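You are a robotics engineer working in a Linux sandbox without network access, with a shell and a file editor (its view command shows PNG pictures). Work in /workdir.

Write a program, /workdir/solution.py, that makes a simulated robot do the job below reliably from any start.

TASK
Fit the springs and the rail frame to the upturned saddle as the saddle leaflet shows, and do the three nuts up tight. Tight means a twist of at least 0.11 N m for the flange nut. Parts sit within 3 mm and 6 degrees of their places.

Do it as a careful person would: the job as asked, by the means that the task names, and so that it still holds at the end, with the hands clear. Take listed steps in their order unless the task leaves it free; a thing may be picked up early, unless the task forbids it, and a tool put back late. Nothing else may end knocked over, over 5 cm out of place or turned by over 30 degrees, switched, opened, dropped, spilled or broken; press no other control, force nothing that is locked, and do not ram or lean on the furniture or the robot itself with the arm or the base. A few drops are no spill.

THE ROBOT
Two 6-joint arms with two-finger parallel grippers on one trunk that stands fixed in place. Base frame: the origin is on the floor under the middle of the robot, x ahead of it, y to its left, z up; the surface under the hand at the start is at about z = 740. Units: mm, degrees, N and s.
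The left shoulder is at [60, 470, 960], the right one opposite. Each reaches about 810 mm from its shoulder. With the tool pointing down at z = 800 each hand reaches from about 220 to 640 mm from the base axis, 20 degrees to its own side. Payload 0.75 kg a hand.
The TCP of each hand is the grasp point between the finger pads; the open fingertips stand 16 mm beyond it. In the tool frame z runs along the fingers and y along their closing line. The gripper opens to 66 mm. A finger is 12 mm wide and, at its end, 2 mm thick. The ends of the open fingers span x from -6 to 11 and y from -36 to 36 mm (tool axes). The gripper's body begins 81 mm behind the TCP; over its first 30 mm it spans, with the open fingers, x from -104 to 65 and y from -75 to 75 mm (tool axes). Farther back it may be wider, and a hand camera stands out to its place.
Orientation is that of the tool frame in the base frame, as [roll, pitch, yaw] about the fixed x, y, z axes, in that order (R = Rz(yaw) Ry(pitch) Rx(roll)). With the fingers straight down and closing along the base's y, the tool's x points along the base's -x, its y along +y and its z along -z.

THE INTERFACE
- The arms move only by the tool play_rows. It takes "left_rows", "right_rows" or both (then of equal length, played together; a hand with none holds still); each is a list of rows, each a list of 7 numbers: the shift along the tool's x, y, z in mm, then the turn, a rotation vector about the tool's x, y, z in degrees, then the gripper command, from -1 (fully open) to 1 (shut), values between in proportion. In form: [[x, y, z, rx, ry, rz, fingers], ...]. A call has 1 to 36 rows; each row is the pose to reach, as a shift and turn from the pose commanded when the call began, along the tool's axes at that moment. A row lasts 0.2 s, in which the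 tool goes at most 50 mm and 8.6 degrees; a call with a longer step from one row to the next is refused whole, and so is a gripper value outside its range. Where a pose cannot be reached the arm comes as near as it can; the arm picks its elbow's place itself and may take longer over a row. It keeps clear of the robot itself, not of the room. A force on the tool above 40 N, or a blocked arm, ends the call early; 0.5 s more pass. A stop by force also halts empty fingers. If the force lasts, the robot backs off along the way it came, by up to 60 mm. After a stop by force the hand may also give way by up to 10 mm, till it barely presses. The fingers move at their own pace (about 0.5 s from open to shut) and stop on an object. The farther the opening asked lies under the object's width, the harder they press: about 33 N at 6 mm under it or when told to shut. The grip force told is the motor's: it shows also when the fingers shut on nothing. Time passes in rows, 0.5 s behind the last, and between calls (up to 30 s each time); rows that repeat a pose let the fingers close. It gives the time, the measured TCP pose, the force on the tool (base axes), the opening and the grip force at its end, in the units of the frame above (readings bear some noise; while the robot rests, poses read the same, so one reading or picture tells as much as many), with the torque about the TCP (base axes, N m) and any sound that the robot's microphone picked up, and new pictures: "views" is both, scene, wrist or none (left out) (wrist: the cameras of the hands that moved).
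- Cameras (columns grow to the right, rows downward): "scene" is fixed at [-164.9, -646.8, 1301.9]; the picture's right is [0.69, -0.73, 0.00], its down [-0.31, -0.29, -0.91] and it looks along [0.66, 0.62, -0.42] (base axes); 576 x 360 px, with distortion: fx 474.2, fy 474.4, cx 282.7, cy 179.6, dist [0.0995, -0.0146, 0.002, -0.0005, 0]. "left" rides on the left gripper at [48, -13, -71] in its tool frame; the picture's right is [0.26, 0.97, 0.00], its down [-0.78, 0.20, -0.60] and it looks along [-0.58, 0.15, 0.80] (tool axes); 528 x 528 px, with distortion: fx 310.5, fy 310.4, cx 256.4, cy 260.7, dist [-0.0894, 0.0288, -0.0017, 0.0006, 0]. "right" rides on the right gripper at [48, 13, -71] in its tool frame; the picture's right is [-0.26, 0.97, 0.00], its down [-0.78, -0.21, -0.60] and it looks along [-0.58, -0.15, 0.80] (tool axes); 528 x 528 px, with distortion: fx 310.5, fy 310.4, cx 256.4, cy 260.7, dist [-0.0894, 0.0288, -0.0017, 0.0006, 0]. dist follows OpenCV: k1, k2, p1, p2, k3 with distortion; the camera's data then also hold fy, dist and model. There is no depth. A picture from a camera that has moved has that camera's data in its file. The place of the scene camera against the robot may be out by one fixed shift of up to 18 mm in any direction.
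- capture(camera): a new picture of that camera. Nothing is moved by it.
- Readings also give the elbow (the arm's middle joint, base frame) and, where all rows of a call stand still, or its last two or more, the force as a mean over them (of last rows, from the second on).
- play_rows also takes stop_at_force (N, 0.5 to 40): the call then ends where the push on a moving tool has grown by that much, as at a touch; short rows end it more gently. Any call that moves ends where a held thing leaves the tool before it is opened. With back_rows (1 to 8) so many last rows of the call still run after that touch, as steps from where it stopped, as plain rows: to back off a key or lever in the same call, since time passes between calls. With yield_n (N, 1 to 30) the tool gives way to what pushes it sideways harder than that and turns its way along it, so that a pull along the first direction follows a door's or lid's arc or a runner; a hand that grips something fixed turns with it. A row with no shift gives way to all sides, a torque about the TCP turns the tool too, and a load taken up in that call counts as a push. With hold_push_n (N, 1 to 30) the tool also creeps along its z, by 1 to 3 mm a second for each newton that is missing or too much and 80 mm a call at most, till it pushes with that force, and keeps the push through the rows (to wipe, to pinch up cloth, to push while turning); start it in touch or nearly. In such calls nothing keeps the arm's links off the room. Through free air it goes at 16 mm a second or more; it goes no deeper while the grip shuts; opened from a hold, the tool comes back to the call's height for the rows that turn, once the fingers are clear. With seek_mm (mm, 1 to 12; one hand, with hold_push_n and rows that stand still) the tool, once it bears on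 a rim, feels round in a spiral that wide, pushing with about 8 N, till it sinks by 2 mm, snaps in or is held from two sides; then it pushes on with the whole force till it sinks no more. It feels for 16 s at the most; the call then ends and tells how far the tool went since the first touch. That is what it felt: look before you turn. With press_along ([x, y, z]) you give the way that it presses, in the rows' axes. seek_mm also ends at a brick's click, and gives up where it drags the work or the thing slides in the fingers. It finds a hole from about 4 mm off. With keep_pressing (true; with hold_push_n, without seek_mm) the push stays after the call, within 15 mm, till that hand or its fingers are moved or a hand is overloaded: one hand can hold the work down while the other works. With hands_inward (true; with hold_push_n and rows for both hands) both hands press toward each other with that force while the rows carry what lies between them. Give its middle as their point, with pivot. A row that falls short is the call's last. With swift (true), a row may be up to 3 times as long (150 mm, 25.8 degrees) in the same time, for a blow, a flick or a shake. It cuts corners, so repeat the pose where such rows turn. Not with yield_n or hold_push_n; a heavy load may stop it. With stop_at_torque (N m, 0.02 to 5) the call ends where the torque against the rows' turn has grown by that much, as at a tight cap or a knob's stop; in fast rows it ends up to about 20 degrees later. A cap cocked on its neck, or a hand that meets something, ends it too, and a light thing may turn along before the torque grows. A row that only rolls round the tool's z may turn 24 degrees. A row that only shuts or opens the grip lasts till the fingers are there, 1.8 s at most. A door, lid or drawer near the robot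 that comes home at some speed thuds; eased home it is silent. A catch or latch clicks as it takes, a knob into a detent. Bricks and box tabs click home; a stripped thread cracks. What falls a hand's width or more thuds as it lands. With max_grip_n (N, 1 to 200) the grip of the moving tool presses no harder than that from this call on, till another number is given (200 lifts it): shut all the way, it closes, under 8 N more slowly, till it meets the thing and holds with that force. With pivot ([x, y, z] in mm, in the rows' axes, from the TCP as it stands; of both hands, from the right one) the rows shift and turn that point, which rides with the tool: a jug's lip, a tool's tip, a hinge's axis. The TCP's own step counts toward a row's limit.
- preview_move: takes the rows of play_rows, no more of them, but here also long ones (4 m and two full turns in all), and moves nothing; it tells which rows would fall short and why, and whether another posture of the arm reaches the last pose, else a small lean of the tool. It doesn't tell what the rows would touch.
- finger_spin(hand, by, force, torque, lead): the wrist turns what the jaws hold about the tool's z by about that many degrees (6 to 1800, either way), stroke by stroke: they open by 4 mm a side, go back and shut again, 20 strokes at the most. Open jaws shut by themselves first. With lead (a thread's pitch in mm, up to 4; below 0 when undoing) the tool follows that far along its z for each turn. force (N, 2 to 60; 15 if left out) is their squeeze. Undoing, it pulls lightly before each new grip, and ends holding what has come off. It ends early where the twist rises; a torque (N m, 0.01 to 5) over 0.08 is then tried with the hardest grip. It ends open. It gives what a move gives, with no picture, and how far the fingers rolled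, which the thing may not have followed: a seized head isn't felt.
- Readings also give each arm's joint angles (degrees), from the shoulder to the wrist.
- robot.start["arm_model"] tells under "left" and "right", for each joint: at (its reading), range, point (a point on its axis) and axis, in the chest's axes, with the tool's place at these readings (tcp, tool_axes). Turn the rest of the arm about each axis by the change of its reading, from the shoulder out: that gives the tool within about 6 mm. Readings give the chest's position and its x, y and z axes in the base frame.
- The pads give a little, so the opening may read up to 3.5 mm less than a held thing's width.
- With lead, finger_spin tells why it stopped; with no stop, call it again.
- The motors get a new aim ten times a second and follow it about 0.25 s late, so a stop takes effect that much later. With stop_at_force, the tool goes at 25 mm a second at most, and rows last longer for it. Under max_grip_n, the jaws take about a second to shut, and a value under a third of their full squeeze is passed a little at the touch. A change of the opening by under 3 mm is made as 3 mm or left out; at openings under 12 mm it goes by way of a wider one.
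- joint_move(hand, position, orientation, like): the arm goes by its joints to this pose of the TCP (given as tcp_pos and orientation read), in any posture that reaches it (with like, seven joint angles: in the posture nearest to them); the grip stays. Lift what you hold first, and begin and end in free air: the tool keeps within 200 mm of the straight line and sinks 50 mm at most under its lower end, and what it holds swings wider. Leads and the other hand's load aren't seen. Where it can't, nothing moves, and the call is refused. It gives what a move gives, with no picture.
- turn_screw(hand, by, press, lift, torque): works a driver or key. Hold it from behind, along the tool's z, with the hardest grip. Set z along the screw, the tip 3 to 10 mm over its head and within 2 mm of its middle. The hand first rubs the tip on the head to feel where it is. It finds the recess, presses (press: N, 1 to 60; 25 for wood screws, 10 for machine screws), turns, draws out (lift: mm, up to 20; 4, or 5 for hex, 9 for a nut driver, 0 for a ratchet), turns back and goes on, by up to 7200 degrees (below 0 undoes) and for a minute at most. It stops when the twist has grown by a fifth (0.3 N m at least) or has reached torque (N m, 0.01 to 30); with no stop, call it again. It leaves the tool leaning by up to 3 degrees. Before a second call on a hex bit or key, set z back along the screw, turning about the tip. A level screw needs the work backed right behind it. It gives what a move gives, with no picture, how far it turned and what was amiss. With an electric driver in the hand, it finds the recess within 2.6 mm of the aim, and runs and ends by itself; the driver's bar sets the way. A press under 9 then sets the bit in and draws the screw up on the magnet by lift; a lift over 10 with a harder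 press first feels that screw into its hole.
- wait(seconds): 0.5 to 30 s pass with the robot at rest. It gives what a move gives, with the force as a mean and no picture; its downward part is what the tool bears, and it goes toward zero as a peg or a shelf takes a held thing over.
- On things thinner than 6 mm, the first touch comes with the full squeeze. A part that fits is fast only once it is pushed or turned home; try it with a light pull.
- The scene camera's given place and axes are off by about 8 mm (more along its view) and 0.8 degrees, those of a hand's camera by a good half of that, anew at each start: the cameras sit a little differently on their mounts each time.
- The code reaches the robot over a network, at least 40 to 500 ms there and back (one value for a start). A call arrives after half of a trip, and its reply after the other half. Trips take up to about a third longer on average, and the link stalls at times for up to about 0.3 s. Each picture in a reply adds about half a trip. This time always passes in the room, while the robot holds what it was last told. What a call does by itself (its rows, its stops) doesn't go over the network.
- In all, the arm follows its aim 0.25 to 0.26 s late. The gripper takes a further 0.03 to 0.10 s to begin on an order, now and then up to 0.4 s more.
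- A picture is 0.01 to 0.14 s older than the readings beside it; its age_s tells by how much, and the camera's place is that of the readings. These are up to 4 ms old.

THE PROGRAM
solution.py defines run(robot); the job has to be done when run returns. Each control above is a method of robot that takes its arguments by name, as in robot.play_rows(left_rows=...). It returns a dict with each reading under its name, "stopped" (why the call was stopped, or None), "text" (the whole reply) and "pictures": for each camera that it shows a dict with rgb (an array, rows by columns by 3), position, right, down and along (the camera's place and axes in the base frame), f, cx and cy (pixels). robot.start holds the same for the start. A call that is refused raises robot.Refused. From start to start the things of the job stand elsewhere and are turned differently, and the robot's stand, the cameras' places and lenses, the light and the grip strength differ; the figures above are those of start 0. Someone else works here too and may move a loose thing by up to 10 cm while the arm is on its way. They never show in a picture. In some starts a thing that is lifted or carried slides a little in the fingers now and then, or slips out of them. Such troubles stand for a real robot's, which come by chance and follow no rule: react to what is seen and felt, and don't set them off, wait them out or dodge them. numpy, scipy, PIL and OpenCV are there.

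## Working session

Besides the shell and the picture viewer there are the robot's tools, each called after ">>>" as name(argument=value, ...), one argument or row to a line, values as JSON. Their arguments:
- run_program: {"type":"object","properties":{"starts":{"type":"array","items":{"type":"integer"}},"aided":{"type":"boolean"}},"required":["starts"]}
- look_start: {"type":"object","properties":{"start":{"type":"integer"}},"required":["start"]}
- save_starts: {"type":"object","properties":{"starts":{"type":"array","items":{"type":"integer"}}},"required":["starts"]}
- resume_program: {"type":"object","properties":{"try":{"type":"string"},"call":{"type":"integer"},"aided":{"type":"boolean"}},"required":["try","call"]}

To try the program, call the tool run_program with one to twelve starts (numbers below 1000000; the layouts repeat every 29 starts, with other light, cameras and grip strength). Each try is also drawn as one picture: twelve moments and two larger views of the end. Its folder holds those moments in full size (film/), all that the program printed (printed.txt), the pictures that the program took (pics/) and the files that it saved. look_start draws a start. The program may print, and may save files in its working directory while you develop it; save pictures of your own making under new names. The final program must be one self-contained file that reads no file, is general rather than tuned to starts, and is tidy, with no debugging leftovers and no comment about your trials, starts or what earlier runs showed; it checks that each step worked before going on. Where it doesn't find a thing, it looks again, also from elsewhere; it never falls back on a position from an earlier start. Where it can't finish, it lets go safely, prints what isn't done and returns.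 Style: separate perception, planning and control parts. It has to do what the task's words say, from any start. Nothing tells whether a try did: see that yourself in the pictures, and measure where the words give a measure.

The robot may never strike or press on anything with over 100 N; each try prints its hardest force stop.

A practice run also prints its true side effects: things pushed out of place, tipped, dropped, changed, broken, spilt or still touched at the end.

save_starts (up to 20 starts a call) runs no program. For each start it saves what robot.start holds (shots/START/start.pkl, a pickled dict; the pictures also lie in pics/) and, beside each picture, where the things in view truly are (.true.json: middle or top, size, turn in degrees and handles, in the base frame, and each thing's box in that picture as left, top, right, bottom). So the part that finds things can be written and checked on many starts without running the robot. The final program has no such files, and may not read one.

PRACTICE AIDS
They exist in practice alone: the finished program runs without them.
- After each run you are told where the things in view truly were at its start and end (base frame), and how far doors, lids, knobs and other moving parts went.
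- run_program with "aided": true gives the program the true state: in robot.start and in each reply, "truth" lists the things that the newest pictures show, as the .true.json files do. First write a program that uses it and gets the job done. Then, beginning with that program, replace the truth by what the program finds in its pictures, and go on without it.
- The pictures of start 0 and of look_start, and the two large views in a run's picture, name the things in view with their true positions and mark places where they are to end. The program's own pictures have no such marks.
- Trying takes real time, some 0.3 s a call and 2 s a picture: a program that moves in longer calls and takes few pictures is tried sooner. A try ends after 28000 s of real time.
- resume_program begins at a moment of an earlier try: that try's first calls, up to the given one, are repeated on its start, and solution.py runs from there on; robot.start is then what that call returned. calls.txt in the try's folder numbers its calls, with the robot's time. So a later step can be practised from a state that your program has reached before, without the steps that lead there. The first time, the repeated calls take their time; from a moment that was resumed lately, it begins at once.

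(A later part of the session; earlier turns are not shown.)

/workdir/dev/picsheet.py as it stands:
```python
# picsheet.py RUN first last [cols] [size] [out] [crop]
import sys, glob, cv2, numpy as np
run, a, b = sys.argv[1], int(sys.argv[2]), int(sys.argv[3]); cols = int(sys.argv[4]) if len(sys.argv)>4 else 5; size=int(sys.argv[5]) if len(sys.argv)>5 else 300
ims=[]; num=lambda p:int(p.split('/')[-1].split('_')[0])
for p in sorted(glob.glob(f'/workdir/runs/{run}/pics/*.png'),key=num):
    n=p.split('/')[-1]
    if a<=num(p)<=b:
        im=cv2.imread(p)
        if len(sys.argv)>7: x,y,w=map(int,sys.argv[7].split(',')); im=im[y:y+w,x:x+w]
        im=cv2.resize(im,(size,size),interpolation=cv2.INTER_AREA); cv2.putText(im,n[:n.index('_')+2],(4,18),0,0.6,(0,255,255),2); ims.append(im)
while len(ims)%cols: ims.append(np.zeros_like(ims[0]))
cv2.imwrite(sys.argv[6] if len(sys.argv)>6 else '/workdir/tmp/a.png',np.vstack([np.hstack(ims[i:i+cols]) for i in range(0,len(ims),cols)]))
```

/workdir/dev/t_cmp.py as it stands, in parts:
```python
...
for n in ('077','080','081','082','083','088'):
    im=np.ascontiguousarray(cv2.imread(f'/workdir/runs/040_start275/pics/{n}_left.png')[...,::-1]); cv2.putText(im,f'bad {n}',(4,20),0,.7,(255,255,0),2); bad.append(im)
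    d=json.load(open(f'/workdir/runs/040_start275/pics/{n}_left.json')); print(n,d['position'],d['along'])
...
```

View /workdir/tmp/a.png

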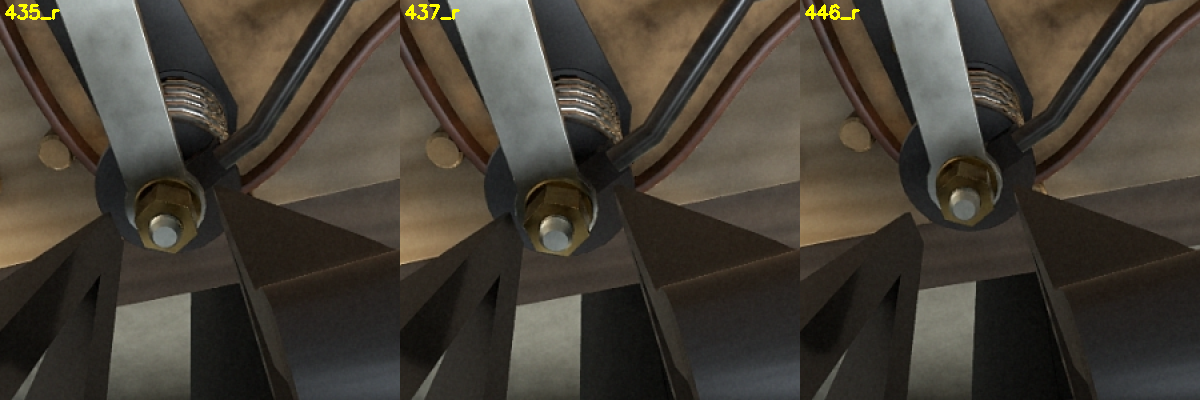

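>>> run_program(
  starts=[309,310,311,312,313,314,315,316,317,318,319,320],
)

```text
start 309: the program ran to its end; ended at 2037 s after 587 calls; force stops 0; side effects: none; picture: runs/055_start309/film.png
truly, at the start (base frame, mm): spring cup middle [335.0, 150.0, 761.0], turned -90.0 degrees; spring cup middle [335.0, 290.0, 757.0], turned -90.0 degrees; large coil spring middle [410.0, 218.0, 779.0], turned -21.0 degrees; spring cup middle [410.0, 150.0, 761.0], turned -90.0 degrees; spring cup middle [410.0, 290.0, 757.0], turned -90.0 degrees; large coil spring middle [259.0, 185.0, 770.0], turned -44.0 degrees; small nose spring middle [463.0, 133.0, 769.0], turned -20.0 degrees; rail frame middle [377.0, -313.0, 764.0], turned 104.0 degrees; cross brace middle [500.0, 245.0, 760.0], turned -90.0 degrees; flange nut middle [505.0, -217.0, 762.0], turned -90.0 degrees; flange nut middle [505.0, -279.0, 762.0], turned -90.0 degrees; flange nut middle [505.0, -341.0, 762.0], turned -90.0 degrees; saddle top middle [405.0, -35.0, 805.0], turned -90.0 degrees; saddle board middle [430.0, -40.0, 764.0], turned -90.0 degrees
truly, at the end (base frame, mm): spring cup middle [465.0, 39.0, 776.0], turned -74.0 degrees; spring cup middle [345.0, 41.0, 833.0], turned -105.0 degrees; large coil spring middle [465.0, 40.0, 805.0], turned -36.0 degrees; spring cup middle [345.0, 40.0, 776.0], turned -60.0 degrees; spring cup middle [465.0, 40.0, 833.0], turned -150.0 degrees; large coil spring middle [345.0, 41.0, 805.0], turned -44.0 degrees; small nose spring middle [404.0, -129.0, 792.0], turned 10.0 degrees; rail frame middle [405.0, -46.0, 837.0], turned -90.0 degrees; cross brace middle [405.0, 40.0, 844.0], turned -1.0 degrees; flange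 nut middle [405.0, 10.0, 777.0], turned 97.0 degrees; cage nut middle [540.0, -565.0, 761.0], turned -90.0 degrees; saddle leaflet middle [700.0, -315.0, 873.0], turned -90.0 degrees; dust shield middle [605.0, -565.0, 759.0], turned -90.0 degrees; saddle board middle [431.0, -40.0, 764.0], turned -90.0 degrees
Setback: the flange nut on the far stud is not seen in its place.
Setback: no flange nut is found that can be put the right way up.
Setback: no flange nut is found that can be put the right way up.
Setback: no flange nut is found that can be put the right way up.
Setback: no flange nut is found that can be put the right way up.
Setback: no flange nut is found that can be put the right way up.
Setback: no flange nut is found that can be put the right way up.
Setback: no flange nut is found that can be put the right way up.
Setback: no flange nut is found that can be put the right way up.
Not done: the flange nut on the nose stud is not fitted; the flange nut on the far stud is not tight; the flange nut on the near stud is not tight.

start 310: the program ran to its end; ended at 1250 s after 398 calls; force stops 0; side effects: none; picture: runs/055_start310/film.png
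truly, at the start (base frame, mm): spring cup middle [385.0, 100.0, 761.0], turned -90.0 degrees; spring cup middle [385.0, 240.0, 757.0], turned -90.0 degrees; large coil spring middle [303.0, 34.0, 770.0], turned 147.0 degrees; spring cup middle [460.0, 100.0, 761.0], turned -90.0 degrees; spring cup middle [460.0, 240.0, 757.0], turned -90.0 degrees; large coil spring middle [305.0, 178.0, 770.0], turned -63.0 degrees; small nose spring middle [524.0, 306.0, 760.0], turned 121.0 degrees; rail frame middle [424.0, -431.0, 763.0], turned -180.0 degrees; cross brace middle [550.0, 195.0, 760.0], turned -90.0 degrees; flange nut middle [555.0, -267.0, 762.0], turned -90.0 degrees; flange nut middle [555.0, -329.0, 762.0], turned -90.0 degrees; flange nut middle [555.0, -391.0, 762.0], turned -90.0 degrees; saddle top middle [455.0, -85.0, 805.0], turned -90.0 degrees; saddle board middle [480.0, -90.0, 764.0], turned -90.0 degrees
truly, at the end (base frame, mm): spring cup middle [512.0, -9.0, 776.0], turned -136.0 degrees; spring cup middle [392.0, -9.0, 833.0], turned -165.0 degrees; large coil spring middle [511.0, -10.0, 805.0], turned 160.0 degrees; spring cup middle [512.0, -9.0, 833.0], turned -165.0 degrees; large coil spring middle [392.0, -9.0, 805.0], turned -106.0 degrees; small nose spring middle [452.0, -179.0, 792.0], turned 22.0 degrees; rail frame middle [452.0, -95.0, 837.0], turned -90.0 degrees; cross brace middle [452.0, -8.0, 843.0], turned 0.0 degrees; flange nut middle [392.0, -9.0, 851.0], turned -164.0 degrees; flange nut middle [453.0, -179.0, 821.0], turned -96.0 degrees; saddle board middle [480.0, -90.0, 764.0], turned -90.0 degrees; saddle top middle [453.0, -84.0, 805.0], turned -90.0 degrees; cage nut middle [590.0, -615.0, 761.0],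 turned -90.0 degrees
The flange nut on the far stud is tight: the twist reads 0.28 N m.
The flange nut on the near stud is tight: the twist reads 0.26 N m.
The flange nut on the nose stud is tight: the twist reads 0.29 N m.
The saddle is assembled and its three nuts are tight.

start 311: the program ran to its end; ended at 1252 s after 413 calls; force stops 0; side effects: none; picture: runs/055_start311/film.png
truly, at the start (base frame, mm): spring cup middle [385.0, 50.0, 761.0], turned -90.0 degrees; spring cup middle [385.0, 190.0, 757.0], turned -90.0 degrees; large coil spring middle [317.0, 248.0, 770.0], turned 160.0 degrees; spring cup middle [460.0, 50.0, 761.0], turned -90.0 degrees; spring cup middle [460.0, 190.0, 757.0], turned -90.0 degrees; large coil spring middle [302.0, -85.0, 770.0], turned 37.0 degrees; small nose spring middle [472.0, 254.0, 760.0], turned -29.0 degrees; rail frame middle [440.0, -391.0, 782.0], turned -90.0 degrees; cross brace middle [550.0, 145.0, 760.0], turned -90.0 degrees; flange nut middle [555.0, -317.0, 762.0], turned -90.0 degrees; flange nut middle [555.0, -379.0, 762.0], turned -90.0 degrees; flange nut middle [555.0, -441.0, 762.0], turned -90.0 degrees; saddle top middle [455.0, -135.0, 805.0], turned -90.0 degrees; saddle board middle [480.0, -140.0, 764.0], turned -90.0 degrees
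truly, at the end (base frame, mm): spring cup middle [512.0, -61.0, 776.0], turned -120.0 degrees; spring cup middle [393.0, -61.0, 833.0], turned -60.0 degrees; large coil spring middle [392.0, -61.0, 805.0], turned -155.0 degrees; spring cup middle [393.0, -61.0, 776.0], turned 0.0 degrees; spring cup middle [513.0, -61.0, 833.0], turned -30.0 degrees; large coil spring middle [512.0, -61.0, 805.0], turned 67.0 degrees; small nose spring middle [452.0, -231.0, 792.0], turned -83.0 degrees; rail frame middle [452.0, -146.0, 837.0], turned -90.0 degrees; cross brace middle [453.0, -60.0, 843.0], turned 0.0 degrees; flange nut middle [453.0, -231.0, 821.0], turned -107.0 degrees; flange nut middle [513.0, -61.0, 851.0], turned 168.0 degrees; saddle board middle [479.0, -141.0, 764.0], turned -90.0 degrees; saddle top middle [453.0, -136.0, 805.0], turned -90.0 degrees
The flange nut on the far stud is tight: the twist reads 0.25 N m.
The flange nut on the near stud is tight: the twist reads 0.27 N m.
The flange nut on the nose stud is tight: the twist reads 0.30 N m.
The saddle is assembled and its three nuts are tight.

start 312: the program ran to its end; ended at 1296 s after 455 calls; force stops 0; side effects: none; picture: runs/055_start312/film.png
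truly, at the start (base frame, mm): spring cup middle [385.0, 100.0, 761.0], turned -90.0 degrees; spring cup middle [385.0, 240.0, 757.0], turned -90.0 degrees; large coil spring middle [353.0, 307.0, 770.0], turned 111.0 degrees; spring cup middle [460.0, 100.0, 761.0], turned -90.0 degrees; spring cup middle [460.0, 240.0, 757.0], turned -90.0 degrees; large coil spring middle [594.0, -102.0, 779.0], turned 176.0 degrees; small nose spring middle [598.0, -153.0, 769.0], turned -107.0 degrees; rail frame middle [384.0, -389.0, 762.0], turned -12.0 degrees; cross brace middle [550.0, 195.0, 760.0], turned -90.0 degrees; flange nut middle [555.0, -267.0, 762.0], turned -90.0 degrees; flange nut middle [555.0, -329.0, 762.0], turned -90.0 degrees; flange nut middle [555.0, -391.0, 762.0], turned -90.0 degrees; saddle top middle [455.0, -85.0, 805.0], turned -90.0 degrees; saddle board middle [480.0, -90.0, 764.0], turned -90.0 degrees
truly, at the end (base frame, mm): spring cup middle [513.0, -10.0, 776.0], turned -121.0 degrees; spring cup middle [393.0, -9.0, 833.0], turned -135.0 degrees; spring cup middle [513.0, -9.0, 833.0], turned -165.0 degrees; large coil spring middle [512.0, -10.0, 805.0], turned -169.0 degrees; small nose spring middle [453.0, -179.0, 792.0], turned -101.0 degrees; rail frame middle [452.0, -95.0, 837.0], turned -90.0 degrees; cross brace middle [452.0, -8.0, 843.0], turned 0.0 degrees; flange nut middle [513.0, -9.0, 851.0], turned -119.0 degrees; flange nut middle [453.0, -179.0, 821.0], turned -94.0 degrees; saddle board middle [480.0, -90.0, 764.0], turned -90.0 degrees; saddle top middle [453.0, -85.0, 805.0], turned -90.0 degrees; cage nut middle [590.0, -615.0, 761.0], turned -90.0 degrees
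The flange nut on the far stud is tight: the twist reads 0.28 N m.
The flange nut on the near stud is tight: the twist reads 0.27 N m.
The flange nut on the nose stud is tight: the twist reads 0.39 N m.
The saddle is assembled and its three nuts are tight.

start 313: the program ran to its end; ended at 1223 s after 397 calls; force stops 0; side effects: none; picture: runs/055_start313/film.png
truly, at the start (base frame, mm): spring cup middle [335.0, 100.0, 761.0], turned -90.0 degrees; spring cup middle [335.0, 240.0, 757.0], turned -90.0 degrees; large coil spring middle [555.0, -36.0, 779.0], turned -133.0 degrees; spring cup middle [410.0, 100.0, 761.0], turned -90.0 degrees; spring cup middle [410.0, 240.0, 757.0], turned -90.0 degrees; large coil spring middle [337.0, 180.0, 779.0], turned -83.0 degrees; small nose spring middle [558.0, 163.0, 769.0], turned 35.0 degrees; rail frame middle [390.0, -341.0, 782.0], turned -90.0 degrees; cross brace middle [500.0, 195.0, 760.0], turned -90.0 degrees; flange nut middle [505.0, -267.0, 762.0], turned -90.0 degrees; flange nut middle [505.0, -329.0, 762.0], turned -90.0 degrees; flange nut middle [505.0, -391.0, 762.0], turned -90.0 degrees; saddle top middle [405.0, -85.0, 805.0], turned -90.0 degrees; saddle board middle [430.0, -90.0, 764.0], turned -90.0 degrees
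truly, at the end (base frame, mm): spring cup middle [462.0, -10.0, 776.0], turned -135.0 degrees; spring cup middle [342.0, -10.0, 833.0], turned -105.0 degrees; large coil spring middle [462.0, -10.0, 805.0], turned -144.0 degrees; spring cup middle [342.0, -10.0, 776.0], turned -75.0 degrees; spring cup middle [462.0, -10.0, 833.0], turned -164.0 degrees; large coil spring middle [342.0, -9.0, 805.0], turned -97.0 degrees; small nose spring middle [403.0, -179.0, 792.0], turned -56.0 degrees; rail frame middle [403.0, -95.0, 837.0], turned -90.0 degrees; cross brace middle [402.0, -9.0, 843.0], turned 0.0 degrees; flange nut middle [404.0, -180.0, 821.0], turned -79.0 degrees; flange nut middle [463.0, -9.0, 851.0], turned -110.0 degrees; flange nut middle [343.0, -10.0, 851.0], turned -152.0 degrees; saddle board middle [430.0, -90.0, 764.0], turned -90.0 degrees; saddle top middle [403.0, -85.0, 805.0], turned -90.0 degrees; saddle leaflet middle [700.0, -365.0, 873.0], turned -90.0 degrees
The flange nut on the far stud is tight: the twist reads 0.29 N m.
The flange nut on the near stud is tight: the twist reads 0.28 N m.
The flange nut on the nose stud is tight: the twist reads 0.31 N m.
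The saddle is assembled and its three nuts are tight.

start 314: the program ran to its end; ended at 1211 s after 414 calls; force stops 0; side effects: none; picture: runs/055_start314/film.png
truly, at the start (base frame, mm): spring cup middle [385.0, 200.0, 761.0], turned -90.0 degrees; spring cup middle [385.0, 340.0, 757.0], turned -90.0 degrees; large coil spring middle [300.0, 30.0, 770.0], turned -67.0 degrees; spring cup middle [460.0, 200.0, 761.0], turned -90.0 degrees; spring cup middle [460.0, 340.0, 757.0], turned -90.0 degrees; large coil spring middle [366.0, 405.0, 770.0], turned 26.0 degrees; small nose spring middle [607.0, 200.0, 769.0], turned 5.0 degrees; rail frame middle [424.0, -270.0, 764.0], turned 6.0 degrees; cross brace middle [550.0, 295.0, 760.0], turned -90.0 degrees; flange nut middle [555.0, -167.0, 762.0], turned -90.0 degrees; flange nut middle [555.0, -229.0, 762.0], turned -90.0 degrees; flange nut middle [555.0, -291.0, 762.0], turned -90.0 degrees; saddle top middle [455.0, 15.0, 805.0], turned -90.0 degrees; saddle board middle [480.0, 10.0, 764.0], turned -90.0 degrees
truly, at the end (base frame, mm): spring cup middle [393.0, 90.0, 776.0], turned -68.0 degrees; large coil spring middle [392.0, 90.0, 805.0], turned -44.0 degrees; spring cup middle [392.0, 90.0, 833.0], turned -120.0 degrees; rail frame middle [452.0, 4.0, 837.0], turned -90.0 degrees; cross brace middle [452.0, 90.0, 843.0], turned 0.0 degrees; flange nut middle [393.0, 90.0, 851.0], turned 153.0 degrees; cage nut middle [590.0, -515.0, 761.0], turned -90.0 degrees; saddle top middle [453.0, 14.0, 805.0], turned -90.0 degrees; dust shield middle [655.0, -515.0, 759.0], turned -90.0 degrees
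The flange nut on the far stud is tight: the twist reads 0.25 N m.
The flange nut on the near stud is tight: the twist reads 0.27 N m.
The flange nut on the nose stud is tight: the twist reads 0.25 N m.
The saddle is assembled and its three nuts are tight.

start 315: the program ran to its end; ended at 1249 s after 417 calls; force stops 0; side effects: none; picture: runs/055_start315/film.png
truly, at the start (base frame, mm): spring cup middle [385.0, 50.0, 761.0], turned -90.0 degrees; spring cup middle [385.0, 190.0, 757.0], turned -90.0 degrees; large coil spring middle [615.0, 194.0, 779.0], turned 104.0 degrees; spring cup middle [460.0, 50.0, 761.0], turned -90.0 degrees; spring cup middle [460.0, 190.0, 757.0], turned -90.0 degrees; large coil spring middle [612.0, -9.0, 779.0], turned -149.0 degrees; small nose spring middle [298.0, 242.0, 751.0], turned -128.0 degrees; rail frame middle [419.0, -469.0, 764.0], turned -174.0 degrees; cross brace middle [550.0, 145.0, 760.0], turned -90.0 degrees; flange nut middle [555.0, -317.0, 762.0], turned -90.0 degrees; flange nut middle [555.0, -379.0, 762.0], turned -90.0 degrees; flange nut middle [555.0, -441.0, 762.0], turned -90.0 degrees; saddle top middle [455.0, -135.0, 805.0], turned -90.0 degrees; saddle board middle [480.0, -140.0, 764.0], turned -90.0 degrees
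truly, at the end (base frame, mm): spring cup middle [512.0, -59.0, 776.0], turned -122.0 degrees; spring cup middle [392.0, -59.0, 833.0], turned -61.0 degrees; large coil spring middle [511.0, -59.0, 805.0], turned 103.0 degrees; spring cup middle [512.0, -59.0, 833.0], turned -45.0 degrees; large coil spring middle [392.0, -59.0, 805.0], turned 165.0 degrees; small nose spring middle [452.0, -229.0, 792.0], turned -130.0 degrees; rail frame middle [452.0, -145.0, 837.0], turned -90.0 degrees; cross brace middle [452.0, -58.0, 843.0], turned 0.0 degrees; flange nut middle [453.0, -229.0, 821.0], turned -131.0 degrees; flange nut middle [512.0, -59.0, 851.0], turned -113.0 degrees; saddle board middle [479.0, -140.0, 764.0], turned -90.0 degrees; saddle top middle [452.0, -134.0, 805.0], turned -90.0 degrees
Setback: the nose spring is not where it was.
The flange nut on the far stud is tight: the twist reads 0.26 N m.
The flange nut on the near stud is tight: the twist reads 0.30 N m.
The flange nut on the nose stud is tight: the twist reads 0.29 N m.
The saddle is assembled and its three nuts are tight.

start 316: the program ran to its end; ended at 1138 s after 393 calls; force stops 0; side effects: none; picture: runs/055_start316/film.png
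truly, at the start (base frame, mm): spring cup middle [385.0, 100.0, 761.0], turned -90.0 degrees; spring cup middle [385.0, 240.0, 757.0], turned -90.0 degrees; large coil spring middle [324.0, 303.0, 770.0], turned 155.0 degrees; spring cup middle [460.0, 100.0, 761.0], turned -90.0 degrees; spring cup middle [460.0, 240.0, 757.0], turned -90.0 degrees; large coil spring middle [608.0, -46.0, 779.0], turned 15.0 degrees; small nose spring middle [306.0, 52.0, 760.0], turned -86.0 degrees; rail frame middle [423.0, -394.0, 764.0], turned -107.0 degrees; cross brace middle [550.0, 195.0, 760.0], turned -90.0 degrees; flange nut middle [555.0, -267.0, 762.0], turned -90.0 degrees; flange nut middle [555.0, -329.0, 762.0], turned -90.0 degrees; flange nut middle [555.0, -391.0, 762.0], turned -90.0 degrees; saddle top middle [455.0, -85.0, 805.0], turned -90.0 degrees; saddle board middle [480.0, -90.0, 764.0], turned -90.0 degrees
truly, at the end (base frame, mm): spring cup middle [513.0, -9.0, 776.0], turned -120.0 degrees; spring cup middle [394.0, -8.0, 833.0], turned -76.0 degrees; large coil spring middle [394.0, -8.0, 805.0], turned -173.0 degrees; spring cup middle [514.0, -9.0, 833.0], turned -45.0 degrees; large coil spring middle [513.0, -10.0, 805.0], turned 45.0 degrees; small nose spring middle [452.0, -178.0, 792.0], turned -115.0 degrees; rail frame middle [453.0, -94.0, 837.0], turned -90.0 degrees; cross brace middle [454.0, -8.0, 843.0], turned 0.0 degrees; flange nut middle [453.0, -179.0, 821.0], turned -95.0 degrees; saddle board middle [480.0, -90.0, 764.0], turned -90.0 degrees; saddle top middle [454.0, -84.0, 805.0], turned -90.0 degrees; cage nut middle [590.0, -615.0, 761.0], turned -90.0 degrees
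The flange nut on the far stud is tight: the twist reads 0.26 N m.
The flange nut on the near stud is tight: the twist reads 0.26 N m.
The flange nut on the nose stud is tight: the twist reads 0.26 N m.
The saddle is assembled and its three nuts are tight.

start 317: the program ran to its end; ended at 1111 s after 368 calls; force stops 0; side effects: none; picture: runs/055_start317/film.png
truly, at the start (base frame, mm): spring cup middle [335.0, 50.0, 761.0], turned -90.0 degrees; spring cup middle [335.0, 190.0, 757.0], turned -90.0 degrees; large coil spring middle [567.0, 41.0, 779.0], turned -96.0 degrees; spring cup middle [410.0, 50.0, 761.0], turned -90.0 degrees; spring cup middle [410.0, 190.0, 757.0], turned -90.0 degrees; large coil spring middle [281.0, 38.0, 779.0], turned 95.0 degrees; small nose spring middle [368.0, 257.0, 760.0], turned 13.0 degrees; rail frame middle [344.0, -433.0, 764.0], turned -121.0 degrees; cross brace middle [500.0, 145.0, 760.0], turned -90.0 degrees; flange nut middle [505.0, -317.0, 762.0], turned -90.0 degrees; flange nut middle [505.0, -379.0, 762.0], turned -90.0 degrees; flange nut middle [505.0, -441.0, 762.0], turned -90.0 degrees; saddle top middle [405.0, -135.0, 805.0], turned -90.0 degrees; saddle board middle [430.0, -140.0, 764.0], turned -90.0 degrees; folded orange t-shirt middle [725.0, 142.0, 771.0], turned -89.0 degrees; folded orange t-shirt middle [730.0, 149.0, 750.0], turned -91.0 degrees
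truly, at the end (base frame, mm): spring cup middle [343.0, -59.0, 776.0], turned 47.0 degrees; spring cup middle [342.0, -59.0, 833.0], turned -165.0 degrees; large coil spring middle [342.0, -58.0, 805.0], turned -110.0 degrees; spring cup middle [462.0, -59.0, 776.0], turned -135.0 degrees; spring cup middle [462.0, -59.0, 833.0], turned -164.0 degrees; large coil spring middle [462.0, -59.0, 805.0], turned 80.0 degrees; small nose spring middle [402.0, -228.0, 792.0], turned -41.0 degrees; rail frame middle [402.0, -144.0, 837.0], turned -90.0 degrees; cross brace middle [402.0, -58.0, 843.0], turned 0.0 degrees; flange nut middle [402.0, -229.0, 821.0], turned -117.0 degrees; flange nut middle [343.0, -59.0, 851.0], turned -134.0 degrees; saddle board middle [429.0, -140.0, 764.0], turned -90.0 degrees; saddle top middle [402.0, -134.0, 805.0], turned -90.0 degrees; saddle leaflet middle [700.0, -415.0, 873.0], turned -90.0 degrees; cage nut middle [540.0, -665.0, 761.0], turned -90.0 degrees
The flange nut on the far stud is tight: the twist reads 0.28 N m.
The flange nut on the near stud is tight: the twist reads 0.30 N m.
The flange nut on the nose stud is tight: the twist reads 0.29 N m.
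The saddle is assembled and its three nuts are tight.

start 318: the program ran to its end; ended at 1285 s after 411 calls; force stops 0; side effects: none; picture: runs/055_start318/film.png
truly, at the start (base frame, mm): spring cup middle [385.0, 100.0, 761.0], turned -90.0 degrees; spring cup middle [385.0, 240.0, 757.0], turned -90.0 degrees; large coil spring middle [307.0, 289.0, 774.0], turned 74.0 degrees; spring cup middle [460.0, 100.0, 761.0], turned -90.0 degrees; spring cup middle [460.0, 240.0, 757.0], turned -90.0 degrees; large coil spring middle [601.0, 124.0, 779.0], turned 167.0 degrees; small nose spring middle [332.0, 188.0, 769.0], turned -75.0 degrees; rail frame middle [411.0, -353.0, 764.0], turned -176.0 degrees; cross brace middle [550.0, 195.0, 760.0], turned -90.0 degrees; flange nut middle [555.0, -267.0, 762.0], turned -90.0 degrees; flange nut middle [555.0, -329.0, 762.0], turned -90.0 degrees; flange nut middle [555.0, -391.0, 762.0], turned -90.0 degrees; saddle top middle [455.0, -85.0, 805.0], turned -90.0 degrees; saddle board middle [480.0, -90.0, 764.0], turned -90.0 degrees
truly, at the end (base frame, mm): spring cup middle [512.0, -10.0, 776.0], turned -121.0 degrees; large coil spring middle [392.0, -10.0, 805.0], turned -29.0 degrees; spring cup middle [393.0, -9.0, 776.0], turned -75.0 degrees; spring cup middle [512.0, -10.0, 833.0], turned -159.0 degrees; large coil spring middle [512.0, -10.0, 805.0], turned 136.0 degrees; small nose spring middle [452.0, -179.0, 792.0], turned -65.0 degrees; rail frame middle [452.0, -95.0, 837.0], turned -90.0 degrees; cross brace middle [452.0, -9.0, 843.0], turned 0.0 degrees; flange nut middle [513.0, -9.0, 851.0], turned -117.0 degrees; flange nut middle [452.0, -179.0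, 821.0], turned -78.0 degrees; saddle board middle [479.0, -90.0, 764.0], turned -90.0 degrees; saddle top middle [453.0, -85.0, 805.0], turned -90.0 degrees
The flange nut on the far stud is tight: the twist reads 0.20 N m.
The flange nut on the near stud is tight: the twist reads 0.31 N m.
The flange nut on the nose stud is tight: the twist reads 0.25 N m.
The saddle is assembled and its three nuts are tight.

start 319: the program ran to its end; ended at 1147 s after 377 calls; force stops 0; side effects: none; picture: runs/055_start319/film.png
truly, at the start (base frame, mm): spring cup middle [385.0, 200.0, 761.0], turned -90.0 degrees; spring cup middle [385.0, 340.0, 757.0], turned -90.0 degrees; large coil spring middle [301.0, 238.0, 770.0], turned 24.0 degrees; spring cup middle [460.0, 200.0, 761.0], turned -90.0 degrees; spring cup middle [460.0, 340.0, 757.0], turned -90.0 degrees; large coil spring middle [596.0, 147.0, 779.0], turned -131.0 degrees; small nose spring middle [609.0, -37.0, 769.0], turned -138.0 degrees; rail frame middle [400.0, -257.0, 764.0], turned 131.0 degrees; cross brace middle [550.0, 295.0, 760.0], turned -90.0 degrees; flange nut middle [555.0, -167.0, 762.0], turned -90.0 degrees; flange nut middle [555.0, -229.0, 762.0], turned -90.0 degrees; flange nut middle [555.0, -291.0, 762.0], turned -90.0 degrees; saddle top middle [455.0, 15.0, 805.0], turned -90.0 degrees; saddle board middle [480.0, 10.0, 764.0], turned -90.0 degrees
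truly, at the end (base frame, mm): spring cup middle [392.0, 91.0, 776.0], turned -74.0 degrees; spring cup middle [512.0, 91.0, 833.0], turned 166.0 degrees; large coil spring middle [511.0, 91.0, 805.0], turned -45.0 degrees; spring cup middle [512.0, 91.0, 776.0], turned 0.0 degrees; spring cup middle [392.0, 91.0, 833.0], turned -120.0 degrees; large coil spring middle [391.0, 92.0, 805.0], turned -146.0 degrees; small nose spring middle [452.0, -78.0, 792.0], turned -179.0 degrees; rail frame middle [452.0, 6.0, 837.0], turned -90.0 degrees; cross brace middle [452.0, 92.0, 843.0], turned 0.0 degrees; flange nut middle [392.0, 91.0, 851.0], turned 125.0 degrees; flange nut middle [453.0, -78.0, 821.0], turned -94.0 degrees; flange nut middle [512.0, 92.0, 851.0], turned 145.0 degrees; cage nut middle [590.0, -515.0, 761.0], turned -90.0 degrees; saddle top middle [452.0, 16.0, 805.0], turned -90.0 degrees
The flange nut on the far stud is tight: the twist reads 0.29 N m.
The flange nut on the near stud is tight: the twist reads 0.28 N m.
The flange nut on the nose stud is tight: the twist reads 0.29 N m.
The saddle is assembled and its three nuts are tight.

start 320: the program ran to its end; ended at 1494 s after 464 calls; force stops 0; side effects: none; picture: runs/055_start320/film.png
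truly, at the start (base frame, mm): spring cup middle [385.0, 100.0, 761.0], turned -90.0 degrees; spring cup middle [385.0, 240.0, 757.0], turned -90.0 degrees; large coil spring middle [307.0, -73.0, 770.0], turned -26.0 degrees; spring cup middle [460.0, 100.0, 761.0], turned -90.0 degrees; spring cup middle [460.0, 240.0, 757.0], turned -90.0 degrees; large coil spring middle [499.0, 168.0, 779.0], turned 99.0 degrees; small nose spring middle [308.0, 179.0, 760.0], turned 61.0 degrees; rail frame middle [365.0, -362.0, 763.0], turned -75.0 degrees; cross brace middle [550.0, 195.0, 760.0], turned -90.0 degrees; flange nut middle [555.0, -267.0, 762.0], turned -90.0 degrees; flange nut middle [555.0, -329.0, 762.0], turned -90.0 degrees; flange nut middle [555.0, -391.0, 762.0], turned -90.0 degrees; saddle top middle [455.0, -85.0, 805.0], turned -90.0 degrees; saddle board middle [480.0, -90.0, 764.0], turned -90.0 degrees
truly, at the end (base frame, mm): spring cup middle [511.0, -9.0, 776.0], turned -122.0 degrees; spring cup middle [392.0, -10.0, 833.0], turned -135.0 degrees; large coil spring middle [511.0, -9.0, 805.0], turned 9.0 degrees; spring cup middle [511.0, -9.0, 833.0], turned -59.0 degrees; large coil spring middle [391.0, -9.0, 805.0], turned 102.0 degrees; small nose spring middle [452.0, -179.0, 792.0], turned -13.0 degrees; rail frame middle [452.0, -95.0, 837.0], turned -90.0 degrees; cross brace middle [451.0, -9.0, 843.0], turned 0.0 degrees; flange nut middle [453.0, -179.0, 821.0], turned -94.0 degrees; saddle board middle [479.0, -90.0, 764.0], turned -90.0 degrees; saddle top middle [452.0, -85.0, 805.0], turned -90.0 degrees; cage nut middle [590.0, -615.0, 761.0], turned -90.0 degrees
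Setback: the left arm was stopped on its way (stopped in row 9 (left hand): the held thing left the tool; the commanded pose is now the measured one).
Setback: the right arm was stopped on its way (stopped in row 4 (right hand): the held thing left the tool; the commanded pose is now the measured one).
The flange nut on the far stud is tight: the twist reads 0.27 N m.
The flange nut on the near stud is tight: the twist reads 0.28 N m.
The flange nut on the nose stud is tight: the twist reads 0.29 N m.
The saddle is assembled and its three nuts are tight.
```

```bash
cd /workdir && ls runs/055_start309/pics | grep png | tr '\n' ' ' | sed 's/_right.png/r/g; s/_left.png/l/g'; echo; cat src/85_handling.py
```

```text
000l 000r 000_scene.png 003l 004l 006l 007l 009l 013r 014r 016r 017r 019r 020r 022r 023r 027l 028l 034l 037l 038l 039l 041l 042l 046l 047l 049l 052l 055l 056l 058l 060l 061l 064l 065l 066l 068l 071l 073l 074l 078l 080l 082l 083l 084l 085l 086l 088l 091l 092l 094l 095l 096l 098l 101l 104l 105l 106l 107l 108l 109l 113l 114l 115l 117l 118l 119l 123l 125l 126l 127l 128l 130l 133l 134l 135l 140l 142l 143l 144l 145l 147l 150l 151l 152l 156l 158l 159l 160l 161l 165l 167r 168r 170r 171r 172r 175r 178r 179r 180r 183r 185l 187l 190l 192l 193l 194l 195l 196l 200l 202r 203r 206r 209r 210r 213r 214r 215r 217l 218l 220l 221l 222l 223l 225r 226r 227r 228r 230l 231l 232l 233l 234l 235l 236l 238l 239l 240l 241l 242l 243l 244l 245l 247l 248l 249l 250l 251l 252l 254r 255r 257r 258r 259r 260r 261r 262r 263r 265l 266l 268l 270r 271r 275r 277r 278r 279r 280r 282r 285r 286r 287r 291r 293r 294r 295r 296r 300r 302l 303l 304l 305l 307r 308r 309r 310r 311l 313l 314l 315l 316l 317l 318l 319l 320l 321l 322l 323l 325l 326l 327l 329r 330r 331r 332r 333r 334r 335r 336r 337r 340l 341l 342l 343l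 345r 346r 347r 348r 349l 350l 351l 352l 354l 355l 356l 357l 358l 359l 360l 361l 362l 363l 364l 365l 366l 368l 369l 370l 371l 373r 374r 375r 376r 377r 378r 379r 380r 381r 382r 384r 385r 387l 388l 389l 391l 392l 393l 394l 396r 397r 399r 400r 401l 402l 403l 404l 405l 406l 407l 408l 409l 410l 411l 413l 414l 415l 416l 417l 418l 419l 421r 422r 423r 424r 425r 426r 427r 428r 429r 431l 433l 434l 435l 437r 438r 439r 440r 441l 442l 443l 444l 445l 446l 447l 448l 450l 451l 452l 453l 454l 455l 456l 457l 458l 459l 461r 462r 463r 464r 465r 466r 467r 468r 469r 472l 473l 474l 475l 477r 478r 479r 480r 481l 482l 483l 484l 485l 486l 487l 488l 489l 491l 492l 493l 494l 495l 496l 497l 498l 499l 500l 501l 502l 504r 505r 506r 507r 508r 509r 510r 511r 512r 514r 515r 516r 518l 519l 520l 522l 523l 524l 525l 527r 528r 529r 530r 531l 532l 533l 535l 536l 537l 538l 539l 540l 541l 542l 543l 544l 545l 546l 547l 548l 549l 551r 552r 553r 554r 555r 556r 557r 559r 560r 562l 563l 564l 565l 567r 568r 569r 570r 571l 572l 573l 574l 575l 576l 577l 578l 579l 580l 582l 583l 584l 585l 586l 587l 588l 589l 591r 592r 593r 594r 595r 596r 597r 598r 599r 601l 602l 603l 604l 606r 607r 608r 609r 610l 612l 613l 614l 615l 616l 617l 618l 619l 620l 621l 622l 623l 624l 625l 626l 627l 628l 629l 630l 631l 633r 634r 635r 637r 638r 639r 640r 641r 642r 643r 644r 645r 647l 648l 649l 
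# ======================================================================================
# Control: taking a part and putting it in its place
# ======================================================================================


class Handling:
    """One arm's work on one part, along a planned move."""

    # How far a part may sit off in the fingers, along and about the tool's axes: as taken, and after a slide.
    # A slide cannot be seen on a spring, which looks the same a coil further on, or on the small nut.
    USUAL_PLAY = [(1.0, 0.4, 1.0, 1.0, 2.5, 1.0), (3.0, 0.5, 3.0, 1.5, 8.0, 3.0)]
    PLAY = {NUT: [(0.6, 0.4, 0.5, 1.0, 1.0, 1.0)],
            **dict.fromkeys((LARGE_SPRING, NOSE_SPRING), [(0.3, 0.4, 0.3, 0.8, 0.3, 0.3)])}
    UNSEEN_SLIDE = 7.5

    def __init__(self, move):
        self.move, self.arm, self.scene, self.part = move, move.arm, move.arm.scene, move.source.part
        self.kind, self.grips = self.part.kind, move.source.grips
        self.steady_hold, self.anchor, self.place = None, None, None
        self.aimed = move.source.where @ move.grip      # the tool's pose at the berth in hand

    # ---- taking

    def take(self):
        arm, part, grip = self.arm, self.part, self.move.grip
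        part.pose = self.move.source.where
        arm.grip = -1.0
        self._resight(arm.travel(within_reach(arm, self._before_grip(55)), 25, look=True), 4.0)
        arm.grip = grip_for(self.grips.opening)
        cover = part.surface()[0][:, 2].max() - carry(part.pose @ grip, FINGERTIP)[2]
        self._resight(arm.go(self._before_grip(np.clip(cover + 5, 10, 18)), step=15, look=True), 1.5, close=True)
        target = part.pose @ grip
        for attempt in range(3):
            arm.go(target, step=8, learn=attempt == 0)
            if length((inverse(target) @ arm.tool)[:3, 3] * (0.8, 0.5, 1)) < 1.5:
                break
        arm.set_opening(0)
        self.scene.loose.remove(part)
        arm.held, arm.hold = part, inverse(arm.tool) @ part.pose
        arm.hold[1, 3] = inverse(grip)[1, 3]
        self.steady_hold = arm.hold
        self._check_grip()
        self._find_in_hand(arm.rise(30, look=True))

    def _before_grip(self, distance):
        """The tool that far from its grip: along the part's own axis if it stands, even aslant, else straight above."""
        way = self.part.pose[:3, 2] if self.part.pose[2, 2] > 0.7 else Z_AXIS
        return shifted(self.part.pose @ self.move.grip, distance * way)

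    def _resight(self, picture, doubt, close=False):
        fit = self.scene.pin_down(self.part, [picture], doubt)
        standing_spring = not self.part.sharp and not self.part.lying
        glinting = 0.2 if self.kind is NUT and self.part.lying else 0.1 * (close and standing_spring)
        if fit.share < self.part.least_share - glinting:
            raise Setback(f"the {self.kind.name} is not where it was")
        if self.part.sharp or standing_spring or unit(fit.pose[:3, 3] - picture.eye)[2] < -0.75:
            self.part.pose = fit.pose

    @property
    def gripped(self):
        return self.arm.held is self.part and -4.5 < self.arm.opening - self.grips.width < 3.0

    def _check_grip(self):
        if not self.gripped:
            raise Setback(f"the {self.kind.name} is not held rightly")

    def _find_in_hand(self, picture):
        """Measures how the part sits in the fingers, also if it has slid. Tells whether it was seen there."""
        arm = self.arm
        self._check_grip()
        tool = picture.pose @ inverse(arm.mount)
        where = tool @ nudged(arm.hold, 0.5 * twist_between(arm.hold, self.steady_hold))

        def fit_within(sigmas):
            spread = np.kron(np.eye(2), tool[:3, :3]) * sigmas
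            spread[:3] += np.radians(np.cross(spread[3:].T, where[:3, 3] - carry(tool, FINGERTIP))).T
            return fit_body(self.part.at(where), [picture], self.scene.bodies(), spread)

        fits = [fit_within(sigmas) for sigmas in self.PLAY.get(self.kind, self.USUAL_PLAY)]
        near, wide = fits[0], fits[-1]
        if wide.share > max(near.share + 0.12, self.kind.least_share) and wide.support > near.support:
            arm.hold = self.steady_hold = inverse(tool) @ wide.pose
        elif near.share > 0.8 * self.kind.least_share:
            arm.hold = inverse(tool) @ near.pose
        return max(near.share, wide.share) > 0.7 * self.kind.least_share

    # ---- putting

    def put_on(self, step):
        """Puts the part on the saddle and lets go. Gives a picture of the place."""
        try:
            self._head_for(self.scene.saddle, self.move.goal, step.gates[0] - step.drop + 18)
        finally:
            step.tried |= length(self._offset[:2]) < 60     # from here, a part that slips may fall onto its stud
        for gate in step.gates:
            self._thread(gate - step.drop)
        self._lower(4.0)
        self._let_go()
        self.scene.saddle_touched()
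        return self.arm.rise(35, look=True)

    def set_down(self, goal):
        """Stands the part on the board."""
        self._head_for(self.scene.board, goal, 40)
        self._align(9, 4.0)
        self._lower(1.0)
        self._let_go()
        self.scene.loose.append(self.part)
        self._resight(self.arm.rise(45, look=True), 2.0)

    def tip_out(self):
        """Lets the part go aslant just over the board, so that it falls on its other side."""
        self._head_for(self.scene.board, self.move.goal, 30)
        self.arm.go(self._tool_for(0), step=10)
        self._let_go()
        self.arm.rise(45)

    def _head_for(self, anchor, goal, height):
        self.anchor, self.place = anchor, inverse(anchor.pose) @ goal
        self.place = pose(self.place[:3, 3], turn(swing(self.place[:3, 2], Z_AXIS) * (anchor is self.scene.saddle))
                          @ self.place[:3, :3])
        self.aimed = goal @ self.move.grip
        self.arm.travel(self._tool_for(height * Z_AXIS), 12 if self.part.sharp else 18)

    def _goal(self, shift):
        return shifted(self.anchor.pose @ self.place, shift)

    def _tool_for(self, shift):
        return within_reach(self.arm, self._goal(shift) @ inverse(self.arm.hold))

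    @property
    def _where(self):
        return self.arm.tool @ self.arm.hold

    @property
    def _offset(self):
        """Of the held part from its place."""
        return self._where[:3, 3] - self._goal(0)[:3, 3]

    @property
    def _height(self):
        """Over its place, of whichever eye of the held part is the last to get onto its stud."""
        eyes = np.array(EYES.get(self.kind, [(0, 0, 0)]), float)
        return float(np.max((carry(self._where, eyes) - carry(self._goal(0), eyes))[:, 2] + eyes[:, 2]))

    def _align(self, height, tolerance, line=lambda height: height * Z_AXIS):
        """Brings the part to about a height over its place, and there onto a line that leads to it."""
        arm = self.arm
        picture = arm.go(self._tool_for(line(height)), step=10, look=True)
        for tries_left in range(5, -1, -1):
            self._find_in_hand(picture)
            miss = twist_between(self._where, self._goal(line(self._offset[2])))
            twist = miss[5] if self.kind.period > 60 else 0.0
            posed = -2.5 < self._offset[2] - height < 4 and length(miss[3:5]) < 3
            if (posed and length(np.r_[miss[:2], twist]) < tolerance) or not tries_left:
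                break
            if posed and length(miss[:2]) < 4:
                picture = arm.nudge(self._where[:3, 3], miss[:3], twist)
            else:
                picture = arm.go(self._tool_for(line(height)), step=10, look=True)
        if length(miss[:2]) > tolerance + 3:
            raise Setback(f"the {self.kind.name} cannot be brought over its place")

    def _thread(self, gate):
        """Gets the part over what it meets at the height `gate`, trying round about if it does not go.

        A spring that stops just over its place time after time is home, and has slid in the fingers.
        """
        arm, ahead = self.arm, bearing(-self.arm.tool[:3, 0])
        tolerance, search, passed, play = (0.7, 1.1, 3.5, 4.5) if self.part.sharp else (1.2, 2.2, 2.3, 7.0)
        asides = [np.zeros(3)] + [search * spin(2, ahead + angle)[:, 0] for angle in (0, 180, 60, 240, 120, 300)]
        for failures, aside in enumerate(asides):
            way = arm.dip_way(self._goal(gate * Z_AXIS)[:3, 3])
            self._align(gate + 4.5, tolerance, lambda height: aside + (gate - 1) * Z_AXIS + (gate - 1 - height) * way)
            seen = self._dip(self._height - gate + 9)
            if seen and -passed <= self._height - gate < -1.2:
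                seen = self._dip(8)
            home = not self.part.sharp and failures > 2 and self._height < self.UNSEEN_SLIDE
            if (home or (seen and self._height < gate - passed)) and length(self._offset[:2]) < play:
                return
            arm.rise(gate + 8 - self._offset[2])
        raise Setback(f"the {self.kind.name} does not go onto its stud")

    def _dip(self, depth):
        self.scene.saddle_touched()
        return self._find_in_hand(self.arm.dip(self._where[:3, 3], depth))

    def _lower(self, slack):
        """Lowers the part to its place, pushing a little more if it stops short."""
        for push in (0, 4):
            if self._offset[2] > slack * (0.5 if push == 0 else 1):
                self.scene.saddle_touched()
                self._find_in_hand(self.arm.go(self._tool_for(-push * Z_AXIS), step=6, learn=False, look=True))

    def _let_go(self):
        arm = self.arm
        self.part.pose = self._where
        arm.follow([arm.joints, arm.joints], learn=False)
        arm.set_opening(self.grips.opening)
        arm.held = None
```

View /workdir/runs/055_start309/film.png

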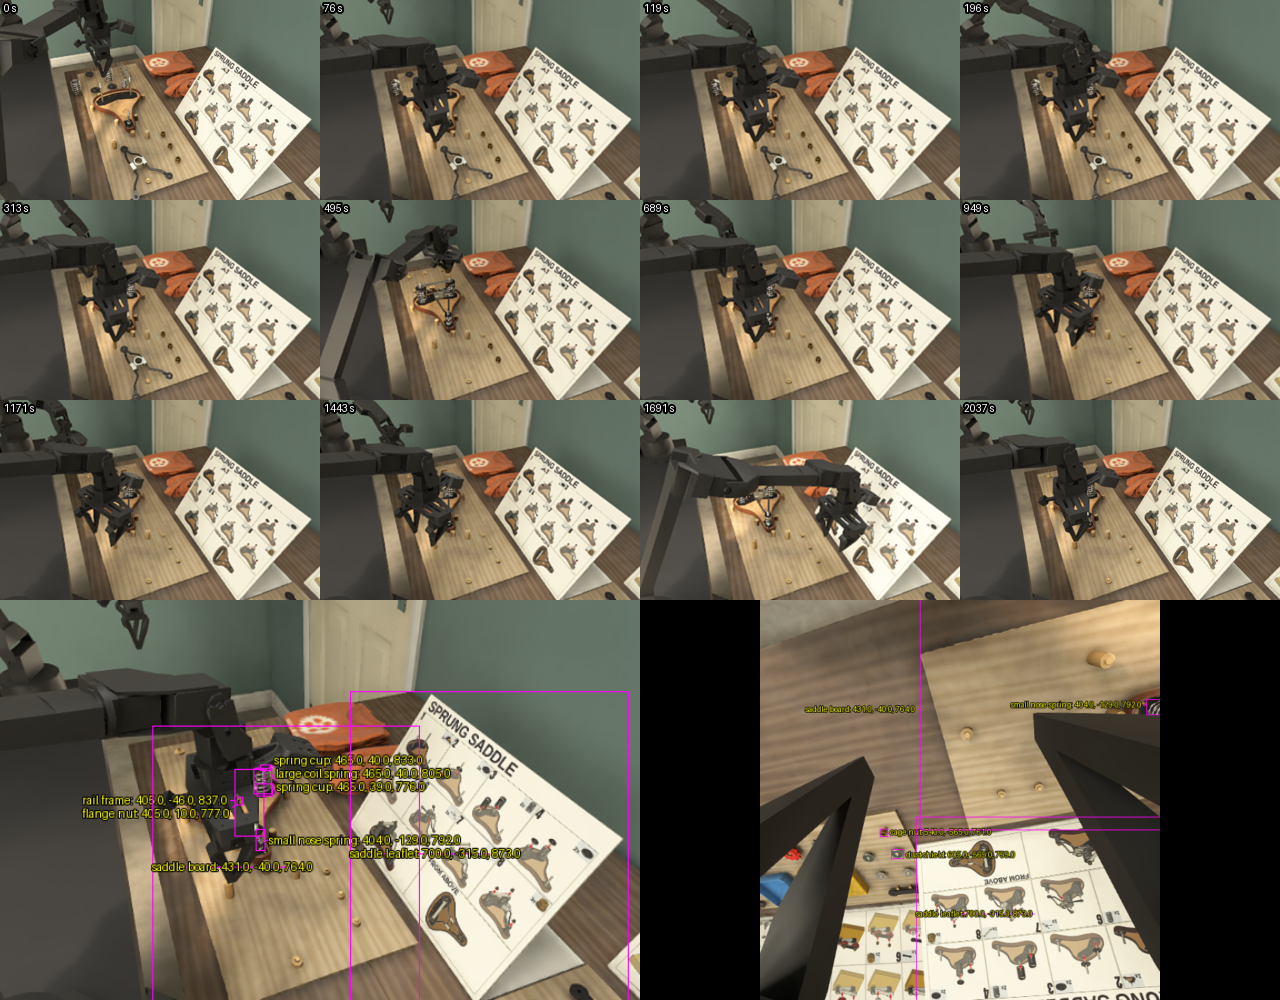

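```bash
cd /workdir && python3 dev/picsheet.py 055_start309 200 228 5 300 tmp/a.png; python3 dev/picsheet.py 055_start309 206 215 3 500 tmp/b.png 140,120,250; sed -n 196,218p runs/055_start309/calls.txt | tr '\n' ';'
```

```text
196 588.6 s play_rows;197 592.6 s play_rows;198 596.5 s play_rows;199 604.8 s play_rows;200 607.8 s play_rows;201 610.8 s play_rows;202 613.7 s play_rows;203 616.7 s play_rows;204 619.7 s play_rows;205 622.6 s play_rows;206 625.4 s play_rows;207 628.3 s play_rows;208 633.9 s play_rows;209 637.9 s play_rows;210 642.0 s play_rows;211 647.5 s play_rows;212 650.5 s play_rows;213 653.4 s play_rows;214 656.4 s play_rows;215 659.4 s play_rows;216 662.3 s play_rows;217 665.3 s play_rows;218 668.2 s play_rows;
```

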